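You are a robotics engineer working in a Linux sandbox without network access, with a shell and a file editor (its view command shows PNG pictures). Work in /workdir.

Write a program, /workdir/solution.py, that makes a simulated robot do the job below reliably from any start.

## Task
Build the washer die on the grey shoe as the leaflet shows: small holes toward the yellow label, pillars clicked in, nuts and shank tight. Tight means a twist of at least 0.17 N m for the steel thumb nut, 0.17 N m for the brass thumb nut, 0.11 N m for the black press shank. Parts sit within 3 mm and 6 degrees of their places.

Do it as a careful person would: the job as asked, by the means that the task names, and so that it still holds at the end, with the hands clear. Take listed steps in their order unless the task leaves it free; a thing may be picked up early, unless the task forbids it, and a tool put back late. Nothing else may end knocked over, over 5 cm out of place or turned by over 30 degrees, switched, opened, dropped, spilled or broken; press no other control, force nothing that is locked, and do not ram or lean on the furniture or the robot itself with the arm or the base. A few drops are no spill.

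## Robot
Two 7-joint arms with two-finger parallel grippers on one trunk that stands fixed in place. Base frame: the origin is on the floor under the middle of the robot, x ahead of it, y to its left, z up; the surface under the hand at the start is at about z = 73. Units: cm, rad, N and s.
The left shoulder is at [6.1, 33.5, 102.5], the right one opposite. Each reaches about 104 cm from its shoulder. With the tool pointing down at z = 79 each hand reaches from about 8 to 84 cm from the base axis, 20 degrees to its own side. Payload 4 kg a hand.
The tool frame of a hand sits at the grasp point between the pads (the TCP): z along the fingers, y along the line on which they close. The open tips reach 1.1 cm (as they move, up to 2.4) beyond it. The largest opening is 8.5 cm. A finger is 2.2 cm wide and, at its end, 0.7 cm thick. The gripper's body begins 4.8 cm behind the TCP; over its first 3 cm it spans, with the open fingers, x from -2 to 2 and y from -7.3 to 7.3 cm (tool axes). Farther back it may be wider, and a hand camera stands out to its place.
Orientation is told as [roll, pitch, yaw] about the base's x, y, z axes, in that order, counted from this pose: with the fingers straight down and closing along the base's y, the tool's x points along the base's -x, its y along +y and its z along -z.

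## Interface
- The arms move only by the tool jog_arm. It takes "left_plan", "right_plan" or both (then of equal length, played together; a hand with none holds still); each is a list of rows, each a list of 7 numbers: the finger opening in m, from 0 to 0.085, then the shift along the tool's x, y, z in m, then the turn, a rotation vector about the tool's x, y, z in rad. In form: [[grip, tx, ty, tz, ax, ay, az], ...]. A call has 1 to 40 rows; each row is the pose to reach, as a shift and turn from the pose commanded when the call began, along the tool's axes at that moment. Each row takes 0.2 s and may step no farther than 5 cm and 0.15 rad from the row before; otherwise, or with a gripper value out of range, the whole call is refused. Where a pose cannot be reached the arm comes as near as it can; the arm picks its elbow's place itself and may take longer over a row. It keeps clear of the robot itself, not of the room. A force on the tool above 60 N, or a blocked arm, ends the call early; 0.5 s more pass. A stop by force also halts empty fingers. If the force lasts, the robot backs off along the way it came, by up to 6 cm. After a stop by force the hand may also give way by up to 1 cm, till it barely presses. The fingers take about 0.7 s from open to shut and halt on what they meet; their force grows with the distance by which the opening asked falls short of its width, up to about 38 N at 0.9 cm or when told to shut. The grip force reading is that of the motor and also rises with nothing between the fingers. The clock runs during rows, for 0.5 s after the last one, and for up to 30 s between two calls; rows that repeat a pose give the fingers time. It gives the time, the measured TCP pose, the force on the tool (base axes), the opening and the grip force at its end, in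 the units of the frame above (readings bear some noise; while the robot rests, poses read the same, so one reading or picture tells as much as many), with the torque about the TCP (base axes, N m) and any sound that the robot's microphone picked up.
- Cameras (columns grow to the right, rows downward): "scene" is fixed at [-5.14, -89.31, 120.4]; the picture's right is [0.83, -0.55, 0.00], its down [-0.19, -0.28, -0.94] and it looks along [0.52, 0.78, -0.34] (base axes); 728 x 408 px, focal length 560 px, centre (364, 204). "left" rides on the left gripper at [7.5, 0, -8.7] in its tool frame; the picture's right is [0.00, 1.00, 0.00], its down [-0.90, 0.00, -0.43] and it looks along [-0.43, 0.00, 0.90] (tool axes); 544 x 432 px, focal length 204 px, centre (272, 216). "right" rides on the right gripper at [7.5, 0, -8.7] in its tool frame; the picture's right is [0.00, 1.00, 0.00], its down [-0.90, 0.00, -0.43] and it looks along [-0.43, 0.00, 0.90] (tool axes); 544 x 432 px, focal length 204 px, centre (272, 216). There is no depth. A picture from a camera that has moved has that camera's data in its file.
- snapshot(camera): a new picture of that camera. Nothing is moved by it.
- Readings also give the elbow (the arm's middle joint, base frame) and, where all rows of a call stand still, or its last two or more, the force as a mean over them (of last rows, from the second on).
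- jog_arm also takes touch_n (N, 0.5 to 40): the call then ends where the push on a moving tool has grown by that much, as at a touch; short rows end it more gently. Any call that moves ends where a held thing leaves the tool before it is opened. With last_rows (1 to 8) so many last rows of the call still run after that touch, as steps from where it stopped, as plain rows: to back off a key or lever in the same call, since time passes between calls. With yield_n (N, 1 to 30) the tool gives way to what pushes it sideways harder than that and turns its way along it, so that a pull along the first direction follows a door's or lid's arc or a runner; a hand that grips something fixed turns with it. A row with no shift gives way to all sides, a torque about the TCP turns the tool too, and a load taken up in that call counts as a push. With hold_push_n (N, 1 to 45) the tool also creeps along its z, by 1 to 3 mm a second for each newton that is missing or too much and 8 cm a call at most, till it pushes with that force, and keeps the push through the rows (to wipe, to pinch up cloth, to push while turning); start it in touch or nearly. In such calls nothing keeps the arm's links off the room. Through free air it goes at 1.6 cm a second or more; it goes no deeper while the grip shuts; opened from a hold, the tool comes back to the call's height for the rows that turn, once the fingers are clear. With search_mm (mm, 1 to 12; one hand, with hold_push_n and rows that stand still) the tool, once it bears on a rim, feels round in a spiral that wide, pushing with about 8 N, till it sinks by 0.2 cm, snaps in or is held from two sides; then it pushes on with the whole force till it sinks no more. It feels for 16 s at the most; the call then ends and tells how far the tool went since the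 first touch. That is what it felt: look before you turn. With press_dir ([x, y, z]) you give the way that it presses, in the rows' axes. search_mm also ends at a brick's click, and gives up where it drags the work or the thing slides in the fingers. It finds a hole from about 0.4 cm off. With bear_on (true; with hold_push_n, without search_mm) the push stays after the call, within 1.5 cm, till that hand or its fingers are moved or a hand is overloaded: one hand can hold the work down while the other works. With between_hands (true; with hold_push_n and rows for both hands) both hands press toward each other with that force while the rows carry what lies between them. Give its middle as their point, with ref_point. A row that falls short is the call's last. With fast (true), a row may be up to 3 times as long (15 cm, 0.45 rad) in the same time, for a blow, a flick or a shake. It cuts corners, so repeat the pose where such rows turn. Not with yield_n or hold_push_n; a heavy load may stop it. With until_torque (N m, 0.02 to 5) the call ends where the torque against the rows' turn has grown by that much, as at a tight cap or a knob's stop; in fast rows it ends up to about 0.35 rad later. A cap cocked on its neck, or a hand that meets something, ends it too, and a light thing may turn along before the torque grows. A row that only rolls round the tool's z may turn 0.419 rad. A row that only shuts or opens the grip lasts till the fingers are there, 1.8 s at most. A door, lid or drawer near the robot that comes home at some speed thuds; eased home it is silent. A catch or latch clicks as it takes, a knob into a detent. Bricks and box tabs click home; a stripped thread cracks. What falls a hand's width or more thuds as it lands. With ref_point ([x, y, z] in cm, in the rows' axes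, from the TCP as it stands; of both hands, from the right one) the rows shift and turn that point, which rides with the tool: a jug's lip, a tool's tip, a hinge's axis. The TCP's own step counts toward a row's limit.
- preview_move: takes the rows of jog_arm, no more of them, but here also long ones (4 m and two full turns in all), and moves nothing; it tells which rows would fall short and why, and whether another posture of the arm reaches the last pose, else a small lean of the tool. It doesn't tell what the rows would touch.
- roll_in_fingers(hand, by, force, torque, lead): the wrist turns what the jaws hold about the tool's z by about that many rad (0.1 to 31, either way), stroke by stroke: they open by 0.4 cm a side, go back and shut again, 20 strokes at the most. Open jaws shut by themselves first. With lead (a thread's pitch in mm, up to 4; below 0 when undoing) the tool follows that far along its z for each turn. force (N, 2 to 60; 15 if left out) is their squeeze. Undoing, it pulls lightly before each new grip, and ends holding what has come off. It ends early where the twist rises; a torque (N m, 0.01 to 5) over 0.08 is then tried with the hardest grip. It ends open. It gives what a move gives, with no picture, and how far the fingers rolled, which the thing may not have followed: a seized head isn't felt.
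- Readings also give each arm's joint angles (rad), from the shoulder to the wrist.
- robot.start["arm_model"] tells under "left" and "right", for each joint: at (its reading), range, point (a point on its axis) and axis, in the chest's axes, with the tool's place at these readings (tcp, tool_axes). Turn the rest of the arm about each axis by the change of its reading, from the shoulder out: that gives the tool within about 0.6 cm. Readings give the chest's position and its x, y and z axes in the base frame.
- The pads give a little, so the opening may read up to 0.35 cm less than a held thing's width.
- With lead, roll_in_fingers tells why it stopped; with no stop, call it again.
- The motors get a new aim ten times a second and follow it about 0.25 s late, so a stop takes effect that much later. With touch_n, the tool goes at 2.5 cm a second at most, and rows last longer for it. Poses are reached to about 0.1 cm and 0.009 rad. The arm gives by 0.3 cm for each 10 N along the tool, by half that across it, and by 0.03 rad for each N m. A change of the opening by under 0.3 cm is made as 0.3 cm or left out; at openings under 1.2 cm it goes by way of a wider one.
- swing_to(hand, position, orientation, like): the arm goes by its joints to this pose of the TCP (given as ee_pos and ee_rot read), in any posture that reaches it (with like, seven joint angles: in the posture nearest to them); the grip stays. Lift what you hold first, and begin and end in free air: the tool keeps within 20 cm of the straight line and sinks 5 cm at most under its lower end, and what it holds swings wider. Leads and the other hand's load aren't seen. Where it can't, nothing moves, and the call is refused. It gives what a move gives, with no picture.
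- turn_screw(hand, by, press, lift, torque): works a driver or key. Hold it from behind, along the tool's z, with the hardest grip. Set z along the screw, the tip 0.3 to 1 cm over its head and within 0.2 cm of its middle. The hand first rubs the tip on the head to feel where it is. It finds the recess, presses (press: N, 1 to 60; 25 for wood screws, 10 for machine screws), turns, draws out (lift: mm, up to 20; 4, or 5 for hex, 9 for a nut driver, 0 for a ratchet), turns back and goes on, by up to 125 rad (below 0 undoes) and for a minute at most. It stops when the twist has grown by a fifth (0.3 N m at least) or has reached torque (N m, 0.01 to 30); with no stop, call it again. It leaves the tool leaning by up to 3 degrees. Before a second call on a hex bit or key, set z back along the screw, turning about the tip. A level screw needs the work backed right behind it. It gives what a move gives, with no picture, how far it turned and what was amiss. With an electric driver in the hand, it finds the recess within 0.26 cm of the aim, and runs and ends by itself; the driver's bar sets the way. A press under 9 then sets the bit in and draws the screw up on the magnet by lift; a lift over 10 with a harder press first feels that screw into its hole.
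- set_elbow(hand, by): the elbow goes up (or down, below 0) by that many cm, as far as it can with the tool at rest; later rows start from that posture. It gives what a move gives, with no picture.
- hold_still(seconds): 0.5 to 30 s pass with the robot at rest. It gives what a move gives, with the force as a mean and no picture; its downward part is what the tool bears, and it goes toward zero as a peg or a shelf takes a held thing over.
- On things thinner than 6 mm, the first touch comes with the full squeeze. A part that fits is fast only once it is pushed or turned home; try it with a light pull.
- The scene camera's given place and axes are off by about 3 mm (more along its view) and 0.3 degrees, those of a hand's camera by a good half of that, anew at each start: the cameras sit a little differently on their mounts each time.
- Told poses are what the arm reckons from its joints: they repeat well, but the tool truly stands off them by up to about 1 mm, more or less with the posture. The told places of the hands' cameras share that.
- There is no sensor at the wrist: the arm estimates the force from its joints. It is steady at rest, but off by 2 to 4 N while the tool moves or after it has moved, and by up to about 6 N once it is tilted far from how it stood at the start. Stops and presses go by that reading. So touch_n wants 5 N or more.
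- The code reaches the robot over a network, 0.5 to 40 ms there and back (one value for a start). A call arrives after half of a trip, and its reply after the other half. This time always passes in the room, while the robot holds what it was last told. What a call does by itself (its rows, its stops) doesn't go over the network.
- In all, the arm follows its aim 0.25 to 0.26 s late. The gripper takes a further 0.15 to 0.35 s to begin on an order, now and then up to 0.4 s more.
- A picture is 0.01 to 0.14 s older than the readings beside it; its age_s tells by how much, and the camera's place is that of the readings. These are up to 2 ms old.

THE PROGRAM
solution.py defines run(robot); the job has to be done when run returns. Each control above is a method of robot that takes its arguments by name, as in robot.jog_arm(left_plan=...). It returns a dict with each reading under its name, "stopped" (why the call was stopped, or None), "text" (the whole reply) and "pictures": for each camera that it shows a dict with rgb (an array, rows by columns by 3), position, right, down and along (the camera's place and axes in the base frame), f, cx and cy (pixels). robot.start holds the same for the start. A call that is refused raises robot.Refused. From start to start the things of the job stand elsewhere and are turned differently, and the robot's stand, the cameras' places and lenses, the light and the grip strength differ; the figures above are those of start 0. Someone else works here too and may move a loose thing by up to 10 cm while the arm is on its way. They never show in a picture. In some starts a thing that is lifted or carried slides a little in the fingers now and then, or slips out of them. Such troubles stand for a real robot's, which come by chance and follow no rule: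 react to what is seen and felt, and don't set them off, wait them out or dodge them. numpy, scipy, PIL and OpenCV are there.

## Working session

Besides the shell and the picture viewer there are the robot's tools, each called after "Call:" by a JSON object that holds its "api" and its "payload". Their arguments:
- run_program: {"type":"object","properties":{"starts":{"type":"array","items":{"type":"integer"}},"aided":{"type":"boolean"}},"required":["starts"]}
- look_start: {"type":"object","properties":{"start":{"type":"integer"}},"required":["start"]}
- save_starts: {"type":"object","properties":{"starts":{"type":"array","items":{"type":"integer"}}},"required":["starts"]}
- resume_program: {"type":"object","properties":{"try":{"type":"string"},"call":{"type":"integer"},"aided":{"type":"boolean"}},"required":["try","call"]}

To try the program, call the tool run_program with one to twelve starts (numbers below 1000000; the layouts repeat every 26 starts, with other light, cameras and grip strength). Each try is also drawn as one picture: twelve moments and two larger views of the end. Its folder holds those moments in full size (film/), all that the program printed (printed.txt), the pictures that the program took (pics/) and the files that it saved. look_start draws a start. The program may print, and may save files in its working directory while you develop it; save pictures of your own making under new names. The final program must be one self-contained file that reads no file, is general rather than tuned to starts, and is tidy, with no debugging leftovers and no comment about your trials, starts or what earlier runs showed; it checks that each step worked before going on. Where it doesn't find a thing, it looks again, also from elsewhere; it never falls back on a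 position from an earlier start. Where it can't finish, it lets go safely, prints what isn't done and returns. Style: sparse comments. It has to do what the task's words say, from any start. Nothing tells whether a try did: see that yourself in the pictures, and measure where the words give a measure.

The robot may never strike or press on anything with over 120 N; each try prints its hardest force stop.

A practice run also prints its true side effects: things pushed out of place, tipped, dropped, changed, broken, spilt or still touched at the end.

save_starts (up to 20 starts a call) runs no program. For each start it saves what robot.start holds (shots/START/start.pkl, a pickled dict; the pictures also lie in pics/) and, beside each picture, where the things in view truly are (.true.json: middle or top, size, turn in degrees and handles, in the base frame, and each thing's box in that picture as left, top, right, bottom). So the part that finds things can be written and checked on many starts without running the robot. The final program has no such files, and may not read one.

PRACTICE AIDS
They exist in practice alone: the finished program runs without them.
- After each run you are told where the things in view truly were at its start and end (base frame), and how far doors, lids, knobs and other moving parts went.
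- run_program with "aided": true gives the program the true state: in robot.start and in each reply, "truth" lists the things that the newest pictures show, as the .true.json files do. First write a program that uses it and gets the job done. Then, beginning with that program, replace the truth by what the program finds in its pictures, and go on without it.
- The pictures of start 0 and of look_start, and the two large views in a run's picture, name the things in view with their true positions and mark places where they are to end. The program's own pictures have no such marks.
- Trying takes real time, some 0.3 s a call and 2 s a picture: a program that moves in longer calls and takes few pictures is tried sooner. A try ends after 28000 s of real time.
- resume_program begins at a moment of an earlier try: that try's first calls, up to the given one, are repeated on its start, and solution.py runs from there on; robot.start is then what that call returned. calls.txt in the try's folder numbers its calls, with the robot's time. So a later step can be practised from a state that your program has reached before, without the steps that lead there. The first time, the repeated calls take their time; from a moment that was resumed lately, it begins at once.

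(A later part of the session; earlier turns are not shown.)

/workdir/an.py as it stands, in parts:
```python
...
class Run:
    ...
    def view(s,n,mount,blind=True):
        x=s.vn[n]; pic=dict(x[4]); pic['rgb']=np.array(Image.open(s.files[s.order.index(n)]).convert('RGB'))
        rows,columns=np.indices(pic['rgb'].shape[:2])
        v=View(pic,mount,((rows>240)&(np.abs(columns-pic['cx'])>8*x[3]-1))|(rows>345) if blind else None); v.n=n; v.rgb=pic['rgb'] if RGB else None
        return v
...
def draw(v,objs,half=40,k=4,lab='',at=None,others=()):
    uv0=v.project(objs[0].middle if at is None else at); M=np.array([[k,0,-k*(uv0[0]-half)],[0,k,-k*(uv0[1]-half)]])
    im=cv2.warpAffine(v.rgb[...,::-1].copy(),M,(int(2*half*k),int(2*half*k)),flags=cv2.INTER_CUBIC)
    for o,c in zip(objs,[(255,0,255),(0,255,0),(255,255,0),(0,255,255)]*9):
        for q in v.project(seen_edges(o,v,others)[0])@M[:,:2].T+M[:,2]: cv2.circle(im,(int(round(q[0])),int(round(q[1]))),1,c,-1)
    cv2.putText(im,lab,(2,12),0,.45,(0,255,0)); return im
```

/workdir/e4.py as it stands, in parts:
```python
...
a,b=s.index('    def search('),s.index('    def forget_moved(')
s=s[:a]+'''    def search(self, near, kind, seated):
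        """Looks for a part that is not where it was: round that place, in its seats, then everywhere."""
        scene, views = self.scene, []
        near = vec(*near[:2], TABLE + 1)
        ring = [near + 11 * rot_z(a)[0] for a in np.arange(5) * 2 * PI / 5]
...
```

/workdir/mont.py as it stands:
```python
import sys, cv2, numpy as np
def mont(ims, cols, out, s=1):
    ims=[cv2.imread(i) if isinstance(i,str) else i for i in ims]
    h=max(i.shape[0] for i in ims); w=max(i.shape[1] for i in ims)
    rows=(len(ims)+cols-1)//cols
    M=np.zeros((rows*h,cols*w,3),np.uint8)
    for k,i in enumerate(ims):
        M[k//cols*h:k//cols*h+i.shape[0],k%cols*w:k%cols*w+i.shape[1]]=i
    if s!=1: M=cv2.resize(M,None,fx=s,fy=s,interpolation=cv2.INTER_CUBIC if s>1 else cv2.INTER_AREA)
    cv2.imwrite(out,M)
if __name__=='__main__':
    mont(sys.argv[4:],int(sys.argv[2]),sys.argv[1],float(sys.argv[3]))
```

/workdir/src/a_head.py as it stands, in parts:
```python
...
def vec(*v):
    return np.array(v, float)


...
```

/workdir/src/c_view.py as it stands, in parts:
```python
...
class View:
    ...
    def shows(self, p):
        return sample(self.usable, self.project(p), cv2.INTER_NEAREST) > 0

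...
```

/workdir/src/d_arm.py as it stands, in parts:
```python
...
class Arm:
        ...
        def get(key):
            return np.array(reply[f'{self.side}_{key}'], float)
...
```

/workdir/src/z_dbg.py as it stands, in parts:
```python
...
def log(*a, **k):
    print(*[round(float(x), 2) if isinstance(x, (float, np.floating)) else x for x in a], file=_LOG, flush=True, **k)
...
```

Call:
{"api": "run_program", "payload": {"starts": [0,1,2,3,4,5,6,7,9,10,11,12], "aided": true}}

```text
start 0: the program ran to its end; ended at 1013 s after 431 calls; force stops 0; side effects: none; picture: runs/014_start0/film.png
truly, at the start (base frame, cm): steel die plate middle [31.6, 13.8, 73.6], turned 159.0 degrees; small die ring middle [70.1, -50.4, 73.6], turned 115.0 degrees; large die ring middle [65.6, -41.0, 74.5], turned 171.0 degrees; blue stripper plate middle [56.4, 26.7, 73.5], turned 85.0 degrees; long punch plate middle [68.7, 28.4, 75.1], turned -93.0 degrees; green spacer plate middle [43.4, -14.4, 73.4], turned 126.0 degrees; red top plate middle [45.4, 30.7, 73.6], turned -88.0 degrees; small round punch middle [59.1, -48.3, 75.4], turned -27.0 degrees; large round punch middle [38.2, -24.4, 75.4], turned 0.0 degrees; yellow die spring middle [42.5, -1.2, 75.0], turned 169.0 degrees; brass guide bush middle [43.5, -39.9, 75.0], turned 110.0 degrees; yellow die spring middle [66.8, -13.2, 75.0], turned 2.0 degrees; brass guide bush middle [31.1, -24.5, 75.0], turned 78.0 degrees; steel thumb nut middle [51.9, -19.2, 74.6], turned 58.0 degrees; brass thumb nut middle [70.7, -5.0, 73.7], turned 90.0 degrees; guide pillar middle [70.0, -20.0, 78.9], turned -90.0 degrees
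truly, at the end (base frame, cm): steel die plate middle [57.2, -1.0, 75.8], turned -90.0 degrees; small die ring middle [70.1, -50.4, 73.6], turned 115.0 degrees; large die ring middle [58.1, -0.8, 76.4], turned -176.0 degrees; blue stripper plate middle [56.4, 26.7, 73.5], turned 85.0 degrees; long punch plate middle [68.7, 28.4, 75.1], turned -93.0 degrees; green spacer plate middle [43.4, -14.4, 73.4], turned 126.0 degrees; red top plate middle [45.4, 30.7, 73.6], turned -88.0 degrees; small round punch middle [59.1, -48.3, 75.4], turned -27.0 degrees; large round punch middle [38.2, -24.4, 75.4], turned 0.0 degrees; yellow die spring middle [42.5, -1.2, 75.0], turned 169.0 degrees; brass guide bush middle [43.5, -39.9, 75.0], turned 110.0 degrees; yellow die spring middle [66.8, -13.2, 75.0], turned 2.0 degrees; brass guide bush middle [31.1, -24.5, 75.0], turned 78.0 degrees; steel thumb nut middle [51.9, -19.2, 74.6], turned 58.0 degrees; brass thumb nut middle [70.7, -5.0, 73.7], turned 90.0 degrees; guide pillar middle [70.0, -20.0, 78.9], turned -90.0 degrees
Stopped: the large die ring was not found
Not done: large die ring, small die ring, stripper plate, steel thumb nut, steel thumb nut, guide pillar, guide pillar, die spring, die spring, guide bush, guide bush, punch plate, large punch, small punch, spacer plate, top plate, brass thumb nut, brass thumb nut, press shank

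start 1: the program ran to its end; ended at 2728 s after 991 calls; force stops 0; side effects: none; picture: runs/014_start1/film.png
truly, at the start (base frame, cm): steel die plate middle [69.6, 17.2, 73.6], turned -9.0 degrees; small die ring middle [48.8, 13.0, 73.6], turned 20.0 degrees; large die ring middle [56.8, -24.5, 74.5], turned -91.0 degrees; blue stripper plate middle [44.3, 39.9, 73.5], turned -70.0 degrees; long punch plate middle [70.7, 38.4, 75.1], turned -92.0 degrees; green spacer plate middle [35.9, 12.1, 73.4], turned 11.0 degrees; red top plate middle [58.7, 36.7, 73.6], turned -70.0 degrees; small round punch middle [77.7, -31.8, 75.4], turned 118.0 degrees; large round punch middle [46.5, -11.1, 75.4], turned 72.0 degrees; yellow die spring middle [60.8, -36.9, 74.3], turned -177.0 degrees; brass guide bush middle [67.0, 3.6, 75.0], turned -7.0 degrees; yellow die spring middle [55.6, -7.1, 75.9], turned 23.0 degrees; brass guide bush middle [51.9, -19.3, 75.9], turned -43.0 degrees; steel thumb nut middle [71.4, -1.6, 73.7], turned -146.0 degrees; brass thumb nut middle [41.6, -30.6, 73.7], turned -68.0 degrees; guide pillar middle [70.0, -10.0, 78.9], turned -90.0 degrees
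truly, at the end (base frame, cm): steel die plate middle [57.2, 9.0, 75.8], turned -90.0 degrees; blue stripper plate middle [57.2, 9.0, 76.9], turned -90.0 degrees; long punch plate middle [57.2, 9.0, 82.0], turned -90.0 degrees; green spacer plate middle [57.3, 9.0, 81.4], turned -90.0 degrees; red top plate middle [57.2, 9.0, 82.4], turned 90.0 degrees; yellow die spring middle [57.2, 17.0, 77.2], turned 135.0 degrees; brass guide bush middle [57.2, 1.0, 81.2], turned -170.0 degrees; brass guide bush middle [57.2, 17.0, 81.2], turned -15.0 degrees; brass thumb nut middle [57.2, 13.0, 83.7], turned 148.0 degrees; guide pillar middle [57.2, 17.0, 78.6], turned -150.0 degrees; brass thumb nut middle [57.2, 5.0, 83.8], turned 96.0 degrees; guide pillar middle [57.2, 1.0, 78.6], turned -150.0 degrees; black press shank middle [57.2, 9.0, 84.7], turned 163.0 degrees; orange washer pack middle [47.0, -68.5, 74.8], turned 0.0 degrees; green anchor pack middle [41.0, -76.5, 74.8], turned 3.0 degrees; yellow nut pack middle [53.5, -76.5, 74.8], turned -3.0 degrees
The die is built.

start 2: the program ran to its end; ended at 1774 s after 755 calls; force stops 0; side effects: none; picture: runs/014_start2/film.png
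truly, at the start (base frame, cm): steel die plate middle [50.5, 42.9, 73.6], turned 3.0 degrees; small die ring middle [59.1, -23.6, 74.5], turned 101.0 degrees; large die ring middle [51.1, -14.5, 74.5], turned -165.0 degrees; blue stripper plate middle [42.5, 31.1, 73.5], turned 147.0 degrees; long punch plate middle [71.2, 42.4, 75.1], turned -87.0 degrees; green spacer plate middle [69.1, 15.9, 73.4], turned 68.0 degrees; red top plate middle [63.5, 39.7, 73.6], turned -90.0 degrees; small round punch middle [68.4, 24.3, 75.4], turned 154.0 degrees; large round punch middle [58.6, -36.6, 75.4], turned 157.0 degrees; yellow die spring middle [54.7, 2.0, 75.0], turned -45.0 degrees; brass guide bush middle [34.8, -17.4, 75.0], turned -171.0 degrees; yellow die spring middle [69.2, 5.6, 75.0], turned 8.0 degrees; brass guide bush middle [53.1, -27.5, 75.9], turned -78.0 degrees; steel thumb nut middle [63.3, -19.7, 74.6], turned 154.0 degrees; brass thumb nut middle [31.3, -3.8, 73.7], turned 146.0 degrees; guide pillar middle [70.2, -6.9, 78.9], turned -90.0 degrees
truly, at the end (base frame, cm): steel die plate middle [57.2, 14.0, 75.8], turned -90.0 degrees; small die ring middle [59.1, -23.6, 74.5], turned 101.0 degrees; large die ring middle [58.1, 13.9, 76.4], turned -125.0 degrees; blue stripper plate middle [42.5, 31.1, 73.5], turned 147.0 degrees; long punch plate middle [71.2, 42.4, 75.1], turned -87.0 degrees; green spacer plate middle [40.0, 14.0, 73.4], turned 0.0 degrees; red top plate middle [63.5, 39.7, 73.6], turned -90.0 degrees; small round punch middle [68.4, 24.3, 75.4], turned 154.0 degrees; large round punch middle [58.6, -36.6, 75.4], turned 157.0 degrees; yellow die spring middle [42.1, 2.1, 75.0], turned -105.0 degrees; brass guide bush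 middle [34.8, -17.4, 75.0], turned -171.0 degrees; yellow die spring middle [52.0, 40.0, 75.0], turned -112.0 degrees; brass guide bush middle [53.1, -27.5, 75.9], turned -78.0 degrees; steel thumb nut middle [63.3, -19.7, 74.6], turned 154.0 degrees; brass thumb nut middle [31.3, -3.8, 73.7], turned 146.0 degrees; guide pillar middle [70.2, -6.9, 78.9], turned -90.0 degrees
Stopped: the large die ring was not found
Not done: large die ring, small die ring, stripper plate, steel thumb nut, steel thumb nut, guide pillar, guide pillar, die spring, die spring, guide bush, guide bush, punch plate, large punch, small punch, spacer plate, top plate, brass thumb nut, brass thumb nut, press shank

start 3: the program ran to its end; ended at 2622 s after 1041 calls; force stops 0; side effects: none; picture: runs/014_start3/film.png
truly, at the start (base frame, cm): steel die plate middle [39.4, -4.0, 73.6], turned 169.0 degrees; small die ring middle [36.3, -42.4, 73.6], turned -13.0 degrees; large die ring middle [76.5, -47.0, 73.6], turned -144.0 degrees; blue stripper plate middle [46.8, 26.9, 73.5], turned -1.0 degrees; long punch plate middle [69.7, 22.9, 75.1], turned -93.0 degrees; green spacer plate middle [67.6, -6.4, 73.4], turned 109.0 degrees; red top plate middle [60.0, 16.9, 73.6], turned 94.0 degrees; small round punch middle [52.0, -41.2, 76.3], turned -120.0 degrees; large round punch middle [63.8, -29.4, 76.3], turned -87.0 degrees; yellow die spring middle [75.1, -10.6, 75.0], turned 111.0 degrees; brass guide bush middle [44.2, -9.7, 75.0], turned 58.0 degrees; yellow die spring middle [68.5, -54.8, 75.0], turned 36.0 degrees; brass guide bush middle [37.2, -16.7, 75.0], turned -172.0 degrees; steel thumb nut middle [44.7, -22.4, 73.7], turned -26.0 degrees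; brass thumb nut middle [84.6, -38.6, 73.7], turned 49.0 degrees; guide pillar middle [70.0, -25.0, 78.9], turned -90.0 degrees
truly, at the end (base frame, cm): 
Stopped: the guide bush was not found
Not done: guide bush, punch plate, large punch, small punch, spacer plate, top plate, brass thumb nut, brass thumb nut, press shank

start 4: the program ran to its end; ended at 2228 s after 821 calls; force stops 0; side effects: none; picture: runs/014_start4/film.png
truly, at the start (base frame, cm): steel die plate middle [39.9, 10.3, 73.6], turned -54.0 degrees; small die ring middle [86.4, -39.3, 73.6], turned 96.0 degrees; large die ring middle [78.9, -17.0, 73.6], turned 122.0 degrees; blue stripper plate middle [46.9, 30.2, 73.5], turned -145.0 degrees; long punch plate middle [75.0, 20.6, 75.1], turned -92.0 degrees; green spacer plate middle [51.9, 2.8, 73.4], turned -126.0 degrees; red top plate middle [63.8, 23.3, 73.6], turned -98.0 degrees; small round punch middle [37.3, -29.7, 75.4], turned -38.0 degrees; large round punch middle [43.2, -49.7, 75.4], turned -92.0 degrees; yellow die spring middle [52.7, -22.7, 75.0], turned 85.0 degrees; brass guide bush middle [54.5, -15.8, 75.0], turned -167.0 degrees; yellow die spring middle [73.3, -6.0, 75.0], turned 14.0 degrees; brass guide bush middle [44.4, -36.4, 75.0], turned 165.0 degrees; steel thumb nut middle [83.9, -52.4, 73.7], turned 29.0 degrees; brass thumb nut middle [48.0, -7.4, 73.7], turned -52.0 degrees; guide pillar middle [75.0, -25.0, 78.9], turned -90.0 degrees
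truly, at the end (base frame, cm): steel die plate middle [62.2, -5.9, 75.8], turned -90.0 degrees; blue stripper plate middle [62.2, -6.0, 76.9], turned -90.0 degrees; long punch plate middle [62.2, -5.9, 81.9], turned -90.0 degrees; red top plate middle [62.2, -5.9, 82.4], turned -91.0 degrees; yellow die spring middle [62.2, -13.9, 77.2], turned -19.0 degrees; brass guide bush middle [62.2, -14.0, 81.2], turned -139.0 degrees; steel thumb nut middle [62.2, -10.0, 78.1], turned 1.0 degrees; brass thumb nut middle [62.2, -9.9, 83.7], turned -77.0 degrees; guide pillar middle [62.2, -14.0, 78.6], turned 0.0 degrees; black press shank middle [62.2, -5.9, 84.6], turned 84.0 degrees; medium anchor nut middle [62.5, 62.4, 74.5], turned -90.0 degrees; die parts board middle [66.2, -35.5, 74.4], turned -90.0 degrees; large anchor nut middle [62.5, 69.0, 74.7], turned -90.0 degrees
The die is built.

start 5: the program ran to its end; ended at 2199 s after 757 calls; force stops 0; side effects: none; picture: runs/014_start5/film.png
truly, at the start (base frame, cm): steel die plate middle [43.6, 32.1, 73.6], turned 100.0 degrees; small die ring middle [62.7, -14.1, 74.5], turned -68.0 degrees; large die ring middle [37.0, -7.9, 73.6], turned 126.0 degrees; blue stripper plate middle [39.5, 51.6, 73.5], turned -5.0 degrees; long punch plate middle [69.2, 32.5, 75.1], turned 99.0 degrees; green spacer plate middle [41.9, 13.8, 73.4], turned 166.0 degrees; red top plate middle [58.4, 42.9, 73.6], turned 75.0 degrees; small round punch middle [53.3, -11.7, 76.3], turned 160.0 degrees; large round punch middle [50.9, -29.0, 76.3], turned -12.0 degrees; yellow die spring middle [43.9, -23.4, 75.0], turned -173.0 degrees; brass guide bush middle [68.9, 4.5, 75.0], turned -74.0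 degrees; yellow die spring middle [46.4, -18.0, 74.2], turned 97.0 degrees; brass guide bush middle [80.5, -18.8, 75.0], turned -54.0 degrees; steel thumb nut middle [43.0, -2.9, 73.7], turned 3.0 degrees; brass thumb nut middle [41.5, 2.5, 73.7], turned -63.0 degrees; guide pillar middle [70.0, -10.0, 78.9], turned -90.0 degrees
truly, at the end (base frame, cm): long punch plate middle [57.2, 8.9, 81.9], turned -90.0 degrees; red top plate middle [57.2, 8.9, 82.4], turned 90.0 degrees; brass guide bush middle [57.2, 1.0, 81.2], turned -89.0 degrees; brass guide bush middle [57.2, 17.0, 81.2], turned 7.0 degrees; brass thumb nut middle [57.2, 4.9, 83.7], turned -150.0 degrees; guide pillar middle [57.2, 17.0, 78.6], turned -150.0 degrees; guide pillar middle [57.2, 1.0, 78.6], turned -120.0 degrees; orange washer pack middle [47.0, -68.5, 74.8], turned 0.0 degrees; green anchor pack middle [41.0, -76.5, 74.8], turned 3.0 degrees; yellow nut pack middle [53.5, -76.5, 74.8], turned -3.0 degrees
The die is built.

start 6: the program ran to its end; ended at 2226 s after 771 calls; force stops 0; side effects: none; picture: runs/014_start6/film.png
truly, at the start (base frame, cm): steel die plate middle [36.2, 1.4, 73.6], turned -142.0 degrees; small die ring middle [51.7, -19.0, 73.6], turned 123.0 degrees; large die ring middle [49.7, -33.6, 74.2], turned 54.0 degrees; blue stripper plate middle [47.0, 30.9, 73.5], turned 112.0 degrees; long punch plate middle [70.4, 11.6, 75.1], turned -90.0 degrees; green spacer plate middle [69.1, -9.4, 73.4], turned -35.0 degrees; red top plate middle [61.5, 23.1, 73.6], turned -101.0 degrees; small round punch middle [70.0, -17.5, 75.4], turned -2.0 degrees; large round punch middle [64.0, -13.6, 75.4], turned -127.0 degrees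; yellow die spring middle [64.0, 4.1, 75.0], turned 108.0 degrees; brass guide bush middle [45.8, -3.6, 75.0], turned -125.0 degrees; yellow die spring middle [53.6, -38.1, 75.9], turned -101.0 degrees; brass guide bush middle [65.9, -26.1, 75.9], turned -159.0 degrees; steel thumb nut middle [68.2, -57.2, 73.7], turned -64.0 degrees; brass thumb nut middle [78.5, -46.2, 73.7], turned -169.0 degrees; guide pillar middle [70.0, -25.0, 78.9], turned -90.0 degrees
truly, at the end (base frame, cm): steel die plate middle [57.2, -6.0, 75.8], turned -90.0 degrees; blue stripper plate middle [57.2, -6.0, 76.9], turned -90.0 degrees; long punch plate middle [57.2, -6.0, 81.9], turned -90.0 degrees; green spacer plate middle [57.2, -6.0, 81.4], turned -91.0 degrees; red top plate middle [57.2, -6.0, 82.4], turned -91.0 degrees; small round punch middle [55.8, -6.0, 79.3], turned 54.0 degrees; large round punch middle [58.1, -6.0, 79.3], turned 158.0 degrees; yellow die spring middle [57.1, -14.0, 77.2], turned 33.0 degrees; brass guide bush middle [57.2, 2.0, 81.2], turned 11.0 degrees; yellow die spring middle [57.2, 2.1, 77.2], turned -176.0 degrees; brass guide bush middle [57.2, -14.0, 81.2], turned 139.0 degrees; steel thumb nut middle [57.2, -2.0, 78.1], turned 172.0 degrees; brass thumb nut middle [57.2, -10.0, 83.7], turned -52.0 degrees; guide pillar middle [57.2, 2.0, 78.6], turned 165.0 degrees; steel thumb nut middle [57.2, -10.0, 78.1], turned -28.0 degrees; brass thumb nut middle [57.2, -2.0, 83.7], turned 55.0 degrees
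The die is built.

start 7: the program ran to its end; ended at 3248 s after 1316 calls; force stops 0; side effects: none; picture: runs/014_start7/film.png
truly, at the start (base frame, cm): steel die plate middle [53.3, 30.1, 73.6], turned -95.0 degrees; small die ring middle [80.7, 11.3, 73.6], turned 80.0 degrees; large die ring middle [63.3, -3.2, 74.2], turned 71.0 degrees; blue stripper plate middle [48.5, 44.4, 73.5], turned 85.0 degrees; long punch plate middle [75.7, 37.4, 75.1], turned -96.0 degrees; green spacer plate middle [74.0, 15.0, 73.4], turned 73.0 degrees; red top plate middle [63.6, 37.3, 73.6], turned -98.0 degrees; small round punch middle [39.8, -22.8, 75.4], turned 177.0 degrees; large round punch middle [81.1, -21.4, 75.4], turned 32.0 degrees; yellow die spring middle [88.8, -22.4, 75.0], turned -172.0 degrees; brass guide bush middle [71.3, -37.1, 75.0], turned 144.0 degrees; yellow die spring middle [50.5, 12.4, 75.0], turned -6.0 degrees; brass guide bush middle [35.0, -13.8, 75.0], turned 154.0 degrees; steel thumb nut middle [37.9, 0.2, 73.7], turned 160.0 degrees; brass thumb nut middle [52.5, -6.8, 73.7], turned -56.0 degrees; guide pillar middle [75.0, -10.0, 78.9], turned -90.0 degrees
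truly, at the end (base frame, cm): steel die plate middle [62.2, 9.0, 75.8], turned -90.0 degrees; blue stripper plate middle [62.2, 9.1, 76.9], turned -90.0 degrees; long punch plate middle [62.3, 9.1, 82.0], turned -90.0 degrees; green spacer plate middle [74.0, 15.0, 73.4], turned 73.0 degrees; red top plate middle [63.6, 37.3, 73.6], turned -98.0 degrees; small round punch middle [40.3, -25.8, 73.6], turned -173.0 degrees; large round punch middle [63.1, 9.1, 79.5], turned 131.0 degrees; brass guide bush middle [62.2, 1.1, 81.2], turned -167.0 degrees; yellow die spring middle [62.2, 1.0, 77.2], turned 31.0 degrees; brass guide bush middle [62.2, 17.0, 81.2], turned -45.0 degrees; brass thumb nut middle [52.5, -6.8, 73.7], turned -56.0 degrees; brass thumb nut middle [60.0, -40.3, 73.7], turned 130.0 degrees; guide pillar middle [62.2, 1.0, 78.6], turned -60.0 degrees; black press shank middle [85.0, -11.4, 74.2], turned -10.0 degrees; orange washer pack middle [52.0, -68.5, 74.8], turned 0.0 degrees; green anchor pack middle [46.0, -76.5, 74.8], turned 3.0 degrees
Stopped: the small punch was not found
Not done: small punch, spacer plate, top plate, brass thumb nut, brass thumb nut, press shank

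start 9: the program ran to its end; ended at 2613 s after 947 calls; force stops 0; side effects: none; picture: runs/014_start9/film.png
truly, at the start (base frame, cm): steel die plate middle [41.7, 5.7, 73.6], turned 80.0 degrees; small die ring middle [66.0, -34.7, 74.5], turned 18.0 degrees; large die ring middle [66.2, -2.4, 73.6], turned -30.0 degrees; blue stripper plate middle [39.5, 24.4, 73.5], turned 108.0 degrees; long punch plate middle [68.1, 28.1, 75.1], turned -84.0 degrees; green spacer plate middle [69.4, 10.6, 73.4], turned -81.0 degrees; red top plate middle [50.1, 45.2, 73.6], turned 22.0 degrees; small round punch middle [70.7, -3.9, 75.4], turned -135.0 degrees; large round punch middle [54.6, -38.4, 76.3], turned -52.0 degrees; yellow die spring middle [68.0, 10.7, 75.8], turned -121.0 degrees; brass guide bush middle [41.7, -25.5, 75.0], turned 119.0 degrees; yellow die spring middle [65.6, -8.6, 75.0], turned -53.0 degrees; brass guide bush middle [78.9, -15.3, 75.0], turned -87.0 degrees; steel thumb nut middle [52.9, -15.2, 74.6], turned -55.0 degrees; brass thumb nut middle [72.7, -8.4, 73.7], turned -153.0 degrees; guide pillar middle [70.0, -15.0, 78.9], turned -90.0 degrees
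truly, at the end (base frame, cm): steel die plate middle [57.2, 4.0, 75.8], turned -90.0 degrees; blue stripper plate middle [57.2, 4.0, 76.9], turned -90.0 degrees; long punch plate middle [57.2, 4.0, 81.9], turned -90.0 degrees; green spacer plate middle [57.2, 4.0, 81.4], turned 90.0 degrees; red top plate middle [57.2, 4.0, 82.4], turned -90.0 degrees; small round punch middle [55.8, 3.9, 79.3], turned 78.0 degrees; large round punch middle [58.1, 4.0, 79.3], turned -8.0 degrees; yellow die spring middle [57.2, -4.0, 77.2], turned 150.0 degrees; brass guide bush middle [57.2, -4.0, 81.2], turned -165.0 degrees; yellow die spring middle [57.2, 12.0, 77.2], turned 84.0 degrees; brass guide bush middle [57.2, 12.0, 81.2], turned -45.0 degrees; steel thumb nut middle [57.2, 0.0, 78.1], turned 155.0 degrees; brass thumb nut middle [57.2, 8.0, 83.7], turned -92.0 degrees; guide pillar middle [57.2, 12.0, 78.6], turned 0.0 degrees; steel thumb nut middle [57.2, 8.0, 78.1], turned -95.0 degrees; brass thumb nut middle [57.2, 0.0, 83.7], turned -146.0 degrees
The die is built.

start 10: the program ran to its end; ended at 2972 s after 1124 calls; force stops 0; side effects: none; picture: runs/014_start10/film.png
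truly, at the start (base frame, cm): steel die plate middle [48.9, 14.2, 73.6], turned 149.0 degrees; small die ring middle [50.0, -4.1, 73.6], turned 58.0 degrees; large die ring middle [62.7, -28.6, 74.5], turned -126.0 degrees; blue stripper plate middle [58.7, 45.0, 73.5], turned -38.0 degrees; long punch plate middle [74.0, 37.5, 75.1], turned -99.0 degrees; green spacer plate middle [74.2, 21.0, 73.4], turned 2.0 degrees; red top plate middle [55.6, 31.9, 73.6], turned -19.0 degrees; small round punch middle [56.5, 6.6, 75.4], turned -50.0 degrees; large round punch middle [38.5, -14.0, 75.4], turned -55.0 degrees; yellow die spring middle [70.6, 1.5, 75.0], turned -23.0 degrees; brass guide bush middle [40.9, -24.4, 75.0], turned 138.0 degrees; yellow die spring middle [57.3, -4.3, 74.3], turned 180.0 degrees; brass guide bush middle [48.4, -39.6, 75.0], turned -49.0 degrees; steel thumb nut middle [89.5, -12.6, 73.7], turned -133.0 degrees; brass thumb nut middle [62.7, -11.3, 74.6], turned 109.0 degrees; guide pillar middle [75.0, -10.0, 78.9], turned -90.0 degrees
truly, at the end (base frame, cm): steel die plate middle [62.2, 9.1, 75.8], turned -90.0 degrees; blue stripper plate middle [62.2, 9.0, 76.9], turned -90.0 degrees; long punch plate middle [62.2, 9.0, 81.9], turned -91.0 degrees; green spacer plate middle [62.2, 9.0, 81.4], turned -91.0 degrees; red top plate middle [62.2, 9.0, 82.4], turned 89.0 degrees; yellow die spring middle [62.2, 1.1, 77.2], turned -83.0 degrees; brass guide bush middle [62.2, 1.0, 81.2], turned -135.0 degrees; yellow die spring middle [62.2, 17.0, 77.2], turned 125.0 degrees; brass guide bush middle [62.2, 17.0, 81.2], turned -155.0 degrees; brass thumb nut middle [62.1, 5.0, 83.7], turned -115.0 degrees; guide pillar middle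 [62.2, 17.0, 78.6], turned 161.0 degrees; brass thumb nut middle [62.2, 13.0, 83.7], turned 15.0 degrees; guide pillar middle [62.2, 1.0, 78.6], turned -60.0 degrees; black press shank middle [62.2, 9.0, 84.6], turned -126.0 degrees; orange washer pack middle [52.0, -68.5, 74.8], turned 0.0 degrees; green anchor pack middle [46.0, -76.5, 74.8], turned 3.0 degrees
The die is built.

start 11: the program ran to its end; ended at 2131 s after 736 calls; force stops 0; side effects: none; picture: runs/014_start11/film.png
truly, at the start (base frame, cm): steel die plate middle [38.2, 8.1, 73.6], turned -61.0 degrees; small die ring middle [56.8, -43.0, 73.6], turned 58.0 degrees; large die ring middle [82.4, -17.0, 73.6], turned 114.0 degrees; blue stripper plate middle [47.5, 34.9, 73.5], turned -43.0 degrees; long punch plate middle [68.7, 33.5, 75.1], turned 90.0 degrees; green spacer plate middle [68.5, 8.6, 73.4], turned 114.0 degrees; red top plate middle [61.6, 30.2, 73.6], turned -90.0 degrees; small round punch middle [68.2, -46.4, 75.4], turned -150.0 degrees; large round punch middle [39.2, -29.1, 75.4], turned -41.0 degrees; yellow die spring middle [47.4, 10.6, 75.0], turned -172.0 degrees; brass guide bush middle [75.5, -12.4, 75.0], turned 9.0 degrees; yellow die spring middle [59.1, -21.2, 75.9], turned -169.0 degrees; brass guide bush middle [75.3, -25.5, 75.0], turned -155.0 degrees; steel thumb nut middle [46.8, 0.2, 73.7], turned 128.0 degrees; brass thumb nut middle [54.7, -33.0, 74.6], turned 69.0 degrees; guide pillar middle [70.0, -15.0, 78.9], turned -90.0 degrees
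truly, at the end (base frame, cm): steel die plate middle [57.2, 4.0, 75.8], turned -90.0 degrees; blue stripper plate middle [57.2, 4.0, 76.9], turned -90.0 degrees; long punch plate middle [57.2, 4.1, 81.9], turned -90.0 degrees; green spacer plate middle [57.1, 4.1, 81.4], turned -90.0 degrees; red top plate middle [57.2, 4.0, 82.4], turned 90.0 degrees; large round punch middle [58.1, 4.1, 79.3], turned 79.0 degrees; brass guide bush middle [57.2, 12.0, 81.2], turned 53.0 degrees; yellow die spring middle [57.2, 12.1, 77.2], turned 100.0 degrees; brass guide bush middle [57.2, -4.0, 81.2], turned -109.0 degrees; brass thumb nut middle [57.2, 8.1, 83.7], turned 117.0 degrees; guide pillar middle [57.2, 12.0, 78.6], turned -75.0 degrees; brass thumb nut middle [57.2, 0.1, 83.7], turned 169.0 degrees; guide pillar middle [57.2, -4.0, 78.6], turned -180.0 degrees; black press shank middle [57.2, 4.0, 84.6], turned -114.0 degrees; orange washer pack middle [47.0, -73.5, 74.8], turned 0.0 degrees; medium anchor nut middle [57.5, 72.4, 74.5], turned -90.0 degrees
The die is built.

start 12: the program ran to its end; ended at 2166 s after 773 calls; force stops 0; side effects: none; picture: runs/014_start12/film.png
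truly, at the start (base frame, cm): steel die plate middle [66.1, 7.4, 73.6], turned 104.0 degrees; small die ring middle [70.2, -47.4, 73.6], turned 130.0 degrees; large die ring middle [69.6, -7.0, 73.6], turned 55.0 degrees; blue stripper plate middle [51.0, 42.6, 73.5], turned -133.0 degrees; long punch plate middle [69.8, 24.9, 75.1], turned -94.0 degrees; green spacer plate middle [42.7, 14.6, 73.4], turned -55.0 degrees; red top plate middle [58.6, 24.8, 73.6], turned -95.0 degrees; small round punch middle [46.3, -0.3, 75.4], turned 0.0 degrees; large round punch middle [59.5, -31.3, 76.3], turned 0.0 degrees; yellow die spring middle [50.6, -49.3, 75.0], turned 11.0 degrees; brass guide bush middle [48.3, -30.3, 75.0], turned 108.0 degrees; yellow die spring middle [44.5, -6.8, 75.0], turned 49.0 degrees; brass guide bush middle [36.4, -30.6, 75.0], turned 137.0 degrees; steel thumb nut middle [87.2, -24.9, 73.7], turned -101.0 degrees; brass thumb nut middle [40.1, -16.4, 73.7], turned -16.0 degrees; guide pillar middle [70.0, -20.0, 78.9], turned -90.0 degrees
truly, at the end (base frame, cm): steel die plate middle [57.2, -1.0, 75.8], turned -90.0 degrees; blue stripper plate middle [57.2, -1.0, 76.9], turned -90.0 degrees; long punch plate middle [57.3, -0.9, 81.9], turned -90.0 degrees; red top plate middle [57.2, -0.9, 82.4], turned -90.0 degrees; yellow die spring middle [57.2, -8.9, 77.2], turned -124.0 degrees; brass guide bush middle [57.2, 7.0, 81.2], turned -145.0 degrees; brass guide bush middle [57.2, -9.0, 81.2], turned 135.0 degrees; brass thumb nut middle [57.3, -4.9, 83.7], turned -147.0 degrees; guide pillar middle [57.2, -9.0, 78.6], turned 15.0 degrees; guide pillar middle [57.2, 7.0, 78.6], turned -135.0 degrees; medium anchor nut middle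 [57.5, 67.4, 74.5], turned -90.0 degrees; die parts board middle [61.2, -30.5, 74.4], turned -90.0 degrees; orange washer pack middle [47.0, -78.5, 74.8], turned 0.0 degrees; large anchor nut middle [57.5, 74.0, 74.7], turned -90.0 degrees
The die is built.
```

```bash
cd /workdir
cat > ev.sh <<'E'
#!/bin/bash
# ev.sh RUN : trouble events with the call number before them
awk '/^    #/{n=$1} /^(LOST|TROUBLE|FORCED|search|gone|refused|look failed|  fallen|  seated)/{print n, substr($0,1,W)}' W=${W:-200} /workdir/runs/$1/log.txt
E
chmod +x ev.sh; for s in 0 2; do echo == $s; ./ev.sh 014_start$s; done; grep -h checkpoint runs/014_start*/log.txt | awk '{print $4}' | sort -n | tail -1
```

```text
== 0
#119 FORCED DROP die plate
#122 LOST the die plate slipped out
#133   seated? [<die plate [57.19 -0.99 75.75] tilt 0 yaw -90.0 s -0.05>]
#133 search 15 [<die plate [53.17  0.54 75.8 ] tilt 0 yaw -85.8 s 0.71>] missing []
#178 FORCED DROP large die ring
#181 LOST the large die ring slipped out
#194   seated? [<large die ring [58.12 -0.98 75.92] tilt 0 yaw -90.0 s 0.11>]
#194   fallen [<large die ring [ 63.67 -12.28  73.98] tilt 12 yaw 1.6 s 0.10>, <large die ring [ 63.65 -12.44  73.43] tilt 12 yaw 1.6 s 0.10>, <large die ring [ 64.18 -12.27  74.54] tilt 70 yaw 71.9 s 0.09
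#194 search 15 [] missing ['large die ring']
#204   fallen [<large die ring [ 76.87 -24.92  74.17] tilt 98 yaw -118.5 s 0.37>, <large die ring [ 76.76 -24.04  75.05] tilt 89 yaw 143.6 s 0.36>, <large die ring [ 76.84 -24.73  74.22] tilt 105 yaw -94.7
#204 search 24 [] missing ['large die ring']
#299   fallen [<large die ring [40.12 -0.47 73.48] tilt 11 yaw -1.3 s 0.30>, <large die ring [82.7   3.67 85.75] tilt 66 yaw 11.4 s 0.10>, <large die ring [82.57  3.68 85.51] tilt 103 yaw -168.6 s 0.09>]
#299 search 200 [] missing ['large die ring']
#319   seated? [<large die ring [58.14 -0.98 75.84] tilt 0 yaw -90.0 s -0.04>]
#319   fallen [<large die ring [ 64.08 -12.39  74.  ] tilt 78 yaw 71.6 s 0.20>, <large die ring [ 64.24 -12.37  74.26] tilt 81 yaw 80.1 s 0.19>, <large die ring [ 64.26 -12.45  73.89] tilt 81 yaw 80.2 s 0.
#319 search 15 [] missing ['large die ring']
#329   fallen [<large die ring [78.62  0.16 76.15] tilt 65 yaw -0.5 s 0.25>, <large die ring [78.18  0.3  76.67] tilt 99 yaw 170.7 s 0.23>, <large die ring [78.27  0.27 77.  ] tilt 64 yaw -1.5 s 0.23>]
#329 search 24 [] missing ['large die ring']
#423   fallen [<large die ring [78.17  0.25 77.17] tilt 64 yaw -1.2 s 0.22>, <large die ring [78.21  0.34 76.66] tilt 98 yaw -169.1 s 0.18>, <large die ring [78.15  0.28 76.74] tilt 96 yaw 166.4 s 0.17>]
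#423 search 200 [] missing ['large die ring']
== 2
#182 LOST the large die ring stands proud
#193   seated? [<large die ring [58.09 13.97 75.92] tilt 0 yaw -90.0 s 0.05>]
#193   fallen [<large die ring [58.07 13.95 76.28] tilt 35 yaw -0.5 s 0.41>, <large die ring [58.07 13.94 76.26] tilt 32 yaw -5.4 s 0.41>, <large die ring [58.07 13.94 76.27] tilt 32 yaw -1.1 s 0.40>]
#193 search 15 [] missing ['large die ring']
#203   fallen [<large die ring [80.74 11.67 76.01] tilt 89 yaw 154.1 s 0.47>, <large die ring [80.9  11.73 75.82] tilt 86 yaw 174.6 s 0.41>, <large die ring [80.9  11.75 75.8 ] tilt 87 yaw 156.7 s 0.40>]
#203 search 24 [<large die ring [80.74 11.67 76.01] tilt 89 yaw 154.1 s 0.47>] missing []
#307   fallen [<large die ring [58.05 13.97 76.29] tilt 30 yaw -0.6 s 0.43>, <large die ring [58.06 13.96 76.28] tilt 31 yaw -0.8 s 0.42>, <large die ring [58.05 13.97 76.29] tilt 30 yaw 4.2 s 0.41>]
#307 search 200 [<large die ring [58.05 13.97 76.29] tilt 30 yaw -0.6 s 0.43>] missing []
#333 LOST the steel thumb nut is not where it was
#341   fallen [<steel thumb nut [79.59 11.44 77.31] tilt 87 yaw 164.2 s 0.34>, <steel thumb nut [79.52 11.39 77.47] tilt 88 yaw 172.1 s 0.34>, <steel thumb nut [84.59 23.24 79.88] tilt 20 yaw -3.6 s 0.34>]
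#341 search 15 [] missing ['steel thumb nut']
#352   fallen [<steel thumb nut [80.13 11.51 76.81] tilt 79 yaw 156.6 s 0.30>, <steel thumb nut [80.12 11.46 76.83] tilt 73 yaw 155.3 s 0.29>, <steel thumb nut [79.77  9.09 75.33] tilt 76 yaw 154.9 s 0.22>
#352 search 24 [] missing ['steel thumb nut']
#446 search 200 [<steel thumb nut [38.94 12.69 74.5 ] tilt 0 yaw 0.0 s 0.70>] missing []
#480 LOST the large die ring seems out of reach
#492   seated? [<large die ring [58.11 14.   75.98] tilt 0 yaw -90.0 s 0.21>]
#492 search 15 [<large die ring [58.11 14.   75.98] tilt 0 yaw -90.0 s 1.00>] missing []
#501 LOST the large die ring stands proud
#513   seated? [<large die ring [58.12 14.03 75.8 ] tilt 0 yaw -90.0 s 0.16>]
#513 search 15 [<large die ring [58.12 14.03 75.8 ] tilt 0 yaw -90.0 s 1.00>] missing []
#513 LOST the large die ring seems out of reach
#524   seated? [<large die ring [58.11 13.98 75.91] tilt 0 yaw -90.0 s 0.04>]
#524   fallen [<large die ring [58.14 13.94 76.21] tilt 30 yaw -7.2 s 0.42>, <large die ring [58.14 13.95 76.22] tilt 30 yaw -6.6 s 0.41>, <large die ring [58.13 13.95 76.23] tilt 30 yaw -1.8 s 0.39>]
#524 search 15 [] missing ['large die ring']
#534   fallen [<large die ring [79.36 11.33 77.41] tilt 102 yaw -29.0 s 0.39>, <large die ring [79.8  11.45 76.98] tilt 100 yaw -30.5 s 0.38>, <large die ring [58.14 13.99 76.32] tilt 28 yaw -2.0 s 0.37>]
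#534 search 24 [] missing ['large die ring']
#628   fallen [<large die ring [58.18 13.97 76.33] tilt 28 yaw -5.6 s 0.37>, <large die ring [58.15 13.96 76.27] tilt 31 yaw -1.0 s 0.36>, <large die ring [58.13 14.02 76.25] tilt 16 yaw -2.0 s 0.31>]
#628 search 200 [] missing ['large die ring']
#643   seated? [<large die ring [58.1  13.99 75.87] tilt 0 yaw -90.0 s 0.06>]
#643   fallen [<large die ring [58.14 13.93 76.23] tilt 31 yaw -1.2 s 0.41>, <large die ring [58.14 13.93 76.23] tilt 30 yaw -7.0 s 0.40>, <large die ring [58.14 13.93 76.24] tilt 30 yaw -0.8 s 0.40>]
#643 search 15 [] missing ['large die ring']
#653   fallen [<large die ring [58.18 13.94 76.3 ] tilt 30 yaw -0.4 s 0.48>, <large die ring [58.18 13.94 76.29] tilt 30 yaw -7.0 s 0.45>, <large die ring [79.95 11.48 76.74] tilt 102 yaw -25.3 s 0.38>]
#653 search 24 [] missing ['large die ring']
#747   fallen [<large die ring [58.18 13.94 76.3 ] tilt 30 yaw -0.3 s 0.48>, <large die ring [58.17 13.94 76.17] tilt 20 yaw -3.0 s 0.31>, <large die ring [58.11 14.04 76.2 ] tilt 12 yaw -0.7 s 0.28>]
#747 search 200 [] missing ['large die ring']
286
```

```bash
cd /workdir && awk '/^    #16[5-9] /,/^    #184 /' runs/014_start2/log.txt | cut -c1-175; awk '/^    #49[3-9] /,/^    #501 /' runs/014_start2/log.txt | cut -c1-150 | tail -7; cat a13.py | head -20
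```

```text
    #165 795s l jog_a  [58.13 13.96 79.28] F [-0.7  0.8  2.5] T [-0.16 -0.04 -0.04] w 2.4 t 355 
  feel 0  left 1.19 xy [-0.01 -0.06] yaw -0.1
    #166 798s l jog_a  [58.14 13.95 79.28] F [-1.7  1.4  7.2] T [-0.15  0.07 -0.08] w 2.4 t 356 
  feel 0  left 1.19 xy [ 0.   -0.07] yaw -0.1
    #167 802s l jog_a  [58.15 14.09 79.29] F [-1.3  1.1  6.7] T [-0.16 -0.1   0.09] w 2.4 t 358 
  feel 1  left 1.2 xy [0.01 0.07] yaw -0.1
    #168 807s l jog_a  [58.17 13.94 79.29] F [-1.5  0.7  7.6] T [-0.07 -0.01  0.07] w 2.4 t 360 
  feel 2  left 1.2 xy [ 0.03 -0.08] yaw -0.1
    #169 810s l jog_a  [58.2  14.02 79.51] F [-0.5 -0.4  0.6] T [-0.1  -0.18  0.02] w 2.4 t 361 
    #170 870s l jog_a {'hold_push_n': 9, 'search_mm': 4} [58.02 14.16 78.79] F [ 0.  -1.  10.5] T [-0.13 -0.16  0.01] w 2.4 t 378 the left tool went since the first touch: [-0
    #171 874s l jog_a  [58.04 14.18 78.84] F [ 3.1 -1.2  0.1] T [-0.28 -0.05 -0.01] w 2.4 t 380 
  feel 3  left 0.75 xy [-0.1   0.16] yaw -1.19
    #172 878s l jog_a  [57.91 14.32 78.73] F [ 0.3  0.9 -0.4] T [-0.25 -0.03 -0.09] w 3.44 t 381 
    #173 879s l jog_a  [57.88 14.27 80.78] F [-0.3 -0.2 -0.7] T [-0.04  0.01  0.04] w 3.44 t 382 
  checkpoint 173 rss 276
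    #174 881s l jog_a  [57.88 14.29 80.77] F [-0.2 -0.2 -0.7] T [-0.03 -0.01  0.02] w 0.0 t 383 
    #175 883s l swing  [58.14 13.97 80.8 ] F [-0.3 -0.9  0.9] T [ 0.03 -0.08 -0.01] w 0.0 t 384 
    #176 886s l jog_a {'touch_n': 6} [58.09 13.99 79.91] F [-0.5 -0.4  0. ] T [ 0.02 -0.17 -0.03] w 0.0 t 386 stopped in row 7 (left hand): touch
    #177 889s l jog_a {'touch_n': 6} [58.14 14.   79.89] F [-0.6  0.2  0.8] T [-0.01 -0.1  -0.06] w 0.0 t 388 stopped in row 4 (left hand): touch
    #178 896s l jog_a {'hold_push_n': 12} [58.15 14.   79.84] F [-3.4  2.8 11.5] T [-0.04 -0.07 -0.04] w 0.0 t 390 
    #179 898s l jog_a  [58.13 13.98 81.14] F [-2.  -0.3  0.1] T [ 0.15 -0.38 -0.02] w 0.0 t 391 
    #180 902s l jog_a {'touch_n': 6} [58.09 13.97 79.9 ] F [-1.1  1.1  1.6] T [-0.21 -0.07  0.  ] w 0.0 t 393 stopped in row 9 (left hand): touch
    #181 906s l jog_a {'touch_n': 6} [58.09 13.96 79.9 ] F [-0.9  1.   1.9] T [-0.17 -0.02  0.  ] w 0.0 t 394 stopped in row 4 (left hand): touch
  pushed 1.09 1.1
    #182 908s l jog_a  [58.08 13.99 82.84] F [-1.   0.9 -0.1] T [-0.23 -0.26 -0.12] w 0.0 t 395 
LOST the large die ring stands proud
  checkpoint 182 rss 276
    #183 910s l jog_a  [58.1  13.99 82.84] F [-1.   0.8  0. ] T [-0.23 -0.26 -0.14] w 8.52 t 397 
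    #184 912s l swing  [58.92 12.48 90.74] F [-0.5 -0.4  0.3] T [ 0.01 -0.15 -0.18] w 8.52 t 399 
    #496 2047s l jog_a {'touch_n': 6} [58.12 14.04 79.89] F [-0.9  0.   0.3] T [ 0.03 -0.12 -0.03] w 0.0 t 1117 stopped in row 4 (left hand): touch
    #497 2054s l jog_a {'hold_push_n': 12} [58.2  13.98 79.86] F [-5.3  2.7 12.2] T [-0.15 -0.13 -0.06] w 0.0 t 1119 
    #498 2057s l jog_a  [58.17 13.99 81.08] F [ 0.2 -0.2 -0.5] T [-0.07 -0.05 -0.14] w 0.0 t 1120 
    #499 2060s l jog_a {'touch_n': 6} [58.14 14.01 79.91] F [0.9 1.5 1. ] T [-0.35 -0.03 -0.06] w 0.0 t 1123 stopped in row 8 (left hand): touch
    #500 2064s l jog_a {'touch_n': 6} [58.15 14.   79.9 ] F [-0.4  1.8  1.1] T [-0.2  -0.14 -0.05] w 0.0 t 1124 stopped in row 4 (left hand): touch
  pushed 1.09 1.1
    #501 2065s l jog_a  [58.16 13.94 82.91] F [-0.1 -0.8 -1.1] T [ 0.04 -0.12 -0.11] w 0.0 t 1125 
from an import *
name=sys.argv[1]; ns=list(map(int,sys.argv[2:]))
r=Run(name); ims=[]
for n in ns:
    v=r.view(n,np.zeros(6)); im=v.rgb[...,::-1].copy(); cv2.putText(im,str(n),(2,14),0,.5,(0,255,0)); ims.append(im)
    print(n,[(t['name'],t['centre'],t['tilt'],t['yaw']) for t in r.vn[n][5] or [] if any(k in t['name'] for k in os.environ.get('K','zzz').split(','))])
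mont(ims,int(os.environ.get('C',2)),'v/a.png',float(os.environ.get('S',1.2)))
```

```bash
cd /workdir && grep "#170 " runs/014_start2/log.txt | cut -c100-; grep -h "search_mm" runs/014_start*/log.txt | cut -c14-18,62-260; cat > crop.py <<'E'
# crop.py RUN x y z half N... : crops round a point
from an import *
r=Run(sys.argv[1]); p=vec(*map(float,sys.argv[2:5])); half=int(sys.argv[5]); ims=[]
M=[x for x in r.notes if x[0]=='state'][-1][3]
ns=list(map(int,sys.argv[6:]))
if len(ns)==2 and ns[1]<0: ns=[n for n in r.order if ns[0]<=n<=-ns[1]]
for n in ns:
    v=r.view(n,M[r.vn[n][2]=='right'])
    if not v.shows(p[None])[0]: continue
    ims.append(draw(v,[],half,160/half,f'{n} d{np.linalg.norm(v.eye-p):.0f}',at=p))
    T=[(t['name'],t['centre'],t['tilt']) for t in r.vn[n][5] or [] if np.linalg.norm(p-t['centre'])<float(os.environ.get('D',2.5))]
    if len(ims)<3: print(n,T)
mont(ims[:12],4,'v/a.png')
E
python3 crop.py 014_start2 58.1 14 76.4 24 183 -204
```

```text
-0.13 -0.16  0.01] w 2.4 t 378 the left tool went since the first touch: [-0.19, 0.14, -0.47]
s r j.51  8.51 78.74] F [-0.9  0.5  1.6] T [-0.41  0.1   0.04] w 2.43 t 533 the right tool went since the first touch: [-0.24, -0.02, -0.53] | stopped in row 3 (right hand): it sank and bears again, or is
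s r j.61  3.88 78.84] F [ 1.1 -0.4  3. ] T [0.01 0.06 0.15] w 1.61 t 476 the right tool went since the first touch: [-0.14, -0.23, 0.02] | stopped in row 3 (right hand): it sank and bears again, or is hel
 r jo1  -0.92 78.79] F [ 0.8 -0.5  0. ] T [0.04 0.26 0.03] w 2.45 t 369 the right tool went since the first touch: [-0.07, 0.05, -0.48] | stopped in row 3 (right hand): it sank and bears again, or is held
s r j.69 -1.17 78.82] F [ 1.5 -0.6  0. ] T [ 0.16  0.31 -0.01] w 1.6 t 437 the right tool went since the first touch: [-0.22, -0.21, -0.44] | stopped in row 3 (right hand): it sank and bears again, or is 
 l jo02 14.16 78.79] F [ 0.  -1.  10.5] T [-0.13 -0.16  0.01] w 2.4 t 378 the left tool went since the first touch: [-0.19, 0.14, -0.47]
 r jo6  -6.1  78.83] F [ 8.  -1.2  5.5] T [-0.33  0.04 -0.16] w 1.57 t 452 the right tool went since the first touch: [-0.22, -0.27, -0.34]
 r jo73  8.91 78.83] F [3.7 6.1 3.7] T [ 0.45 -0.02  0.2 ] w 1.56 t 453 the right tool went since the first touch: [-0.17, -0.3, -0.47]
s r j.67 -6.07 78.82] F [-2.4  0.4  1.6] T [-0.08 -0.15  0.1 ] w 1.59 t 530 the right tool went since the first touch: [-0.17, -0.1, -0.52] | stopped in row 3 (right hand): it sank and bears again, or is 
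 l jo03  9.28 78.84] F [1.5 0.2 0.6] T [-0.22 -0.1  -0.11] w 2.48 t 408 the left tool went since the first touch: [-0.18, 0.27, -0.49] | stopped in row 3 (left hand): it sank and bears again, or is held f
s l j.08  8.43 78.83] F [-0.1  2.2 10.8] T [-0.16  0.06 -0.15] w 2.48 t 582 the left tool went since the first touch: [-0.14, -0.51, -0.47]
s l j.68  9.03 78.87] F [9.3 4.1 6.9] T [-0.14 -0.17 -0.1 ] w 1.56 t 957 the left tool went since the first touch: [-0.11, 0.19, -0.44]
 r jo24  4.   78.91] F [-1.2 11.3  6.3] T [-0.09  0.    0.08] w 2.41 t 457 the right tool went since the first touch: [0.02, -0.14, 0.02]
185 [('steel die plate', [57.2, 14.0, 75.8], 0), ('large die ring', [58.1, 14.0, 76.4], 32)]
187 [('steel die plate', [57.2, 14.0, 75.8], 0), ('large die ring', [58.1, 14.0, 76.4], 32)]
```

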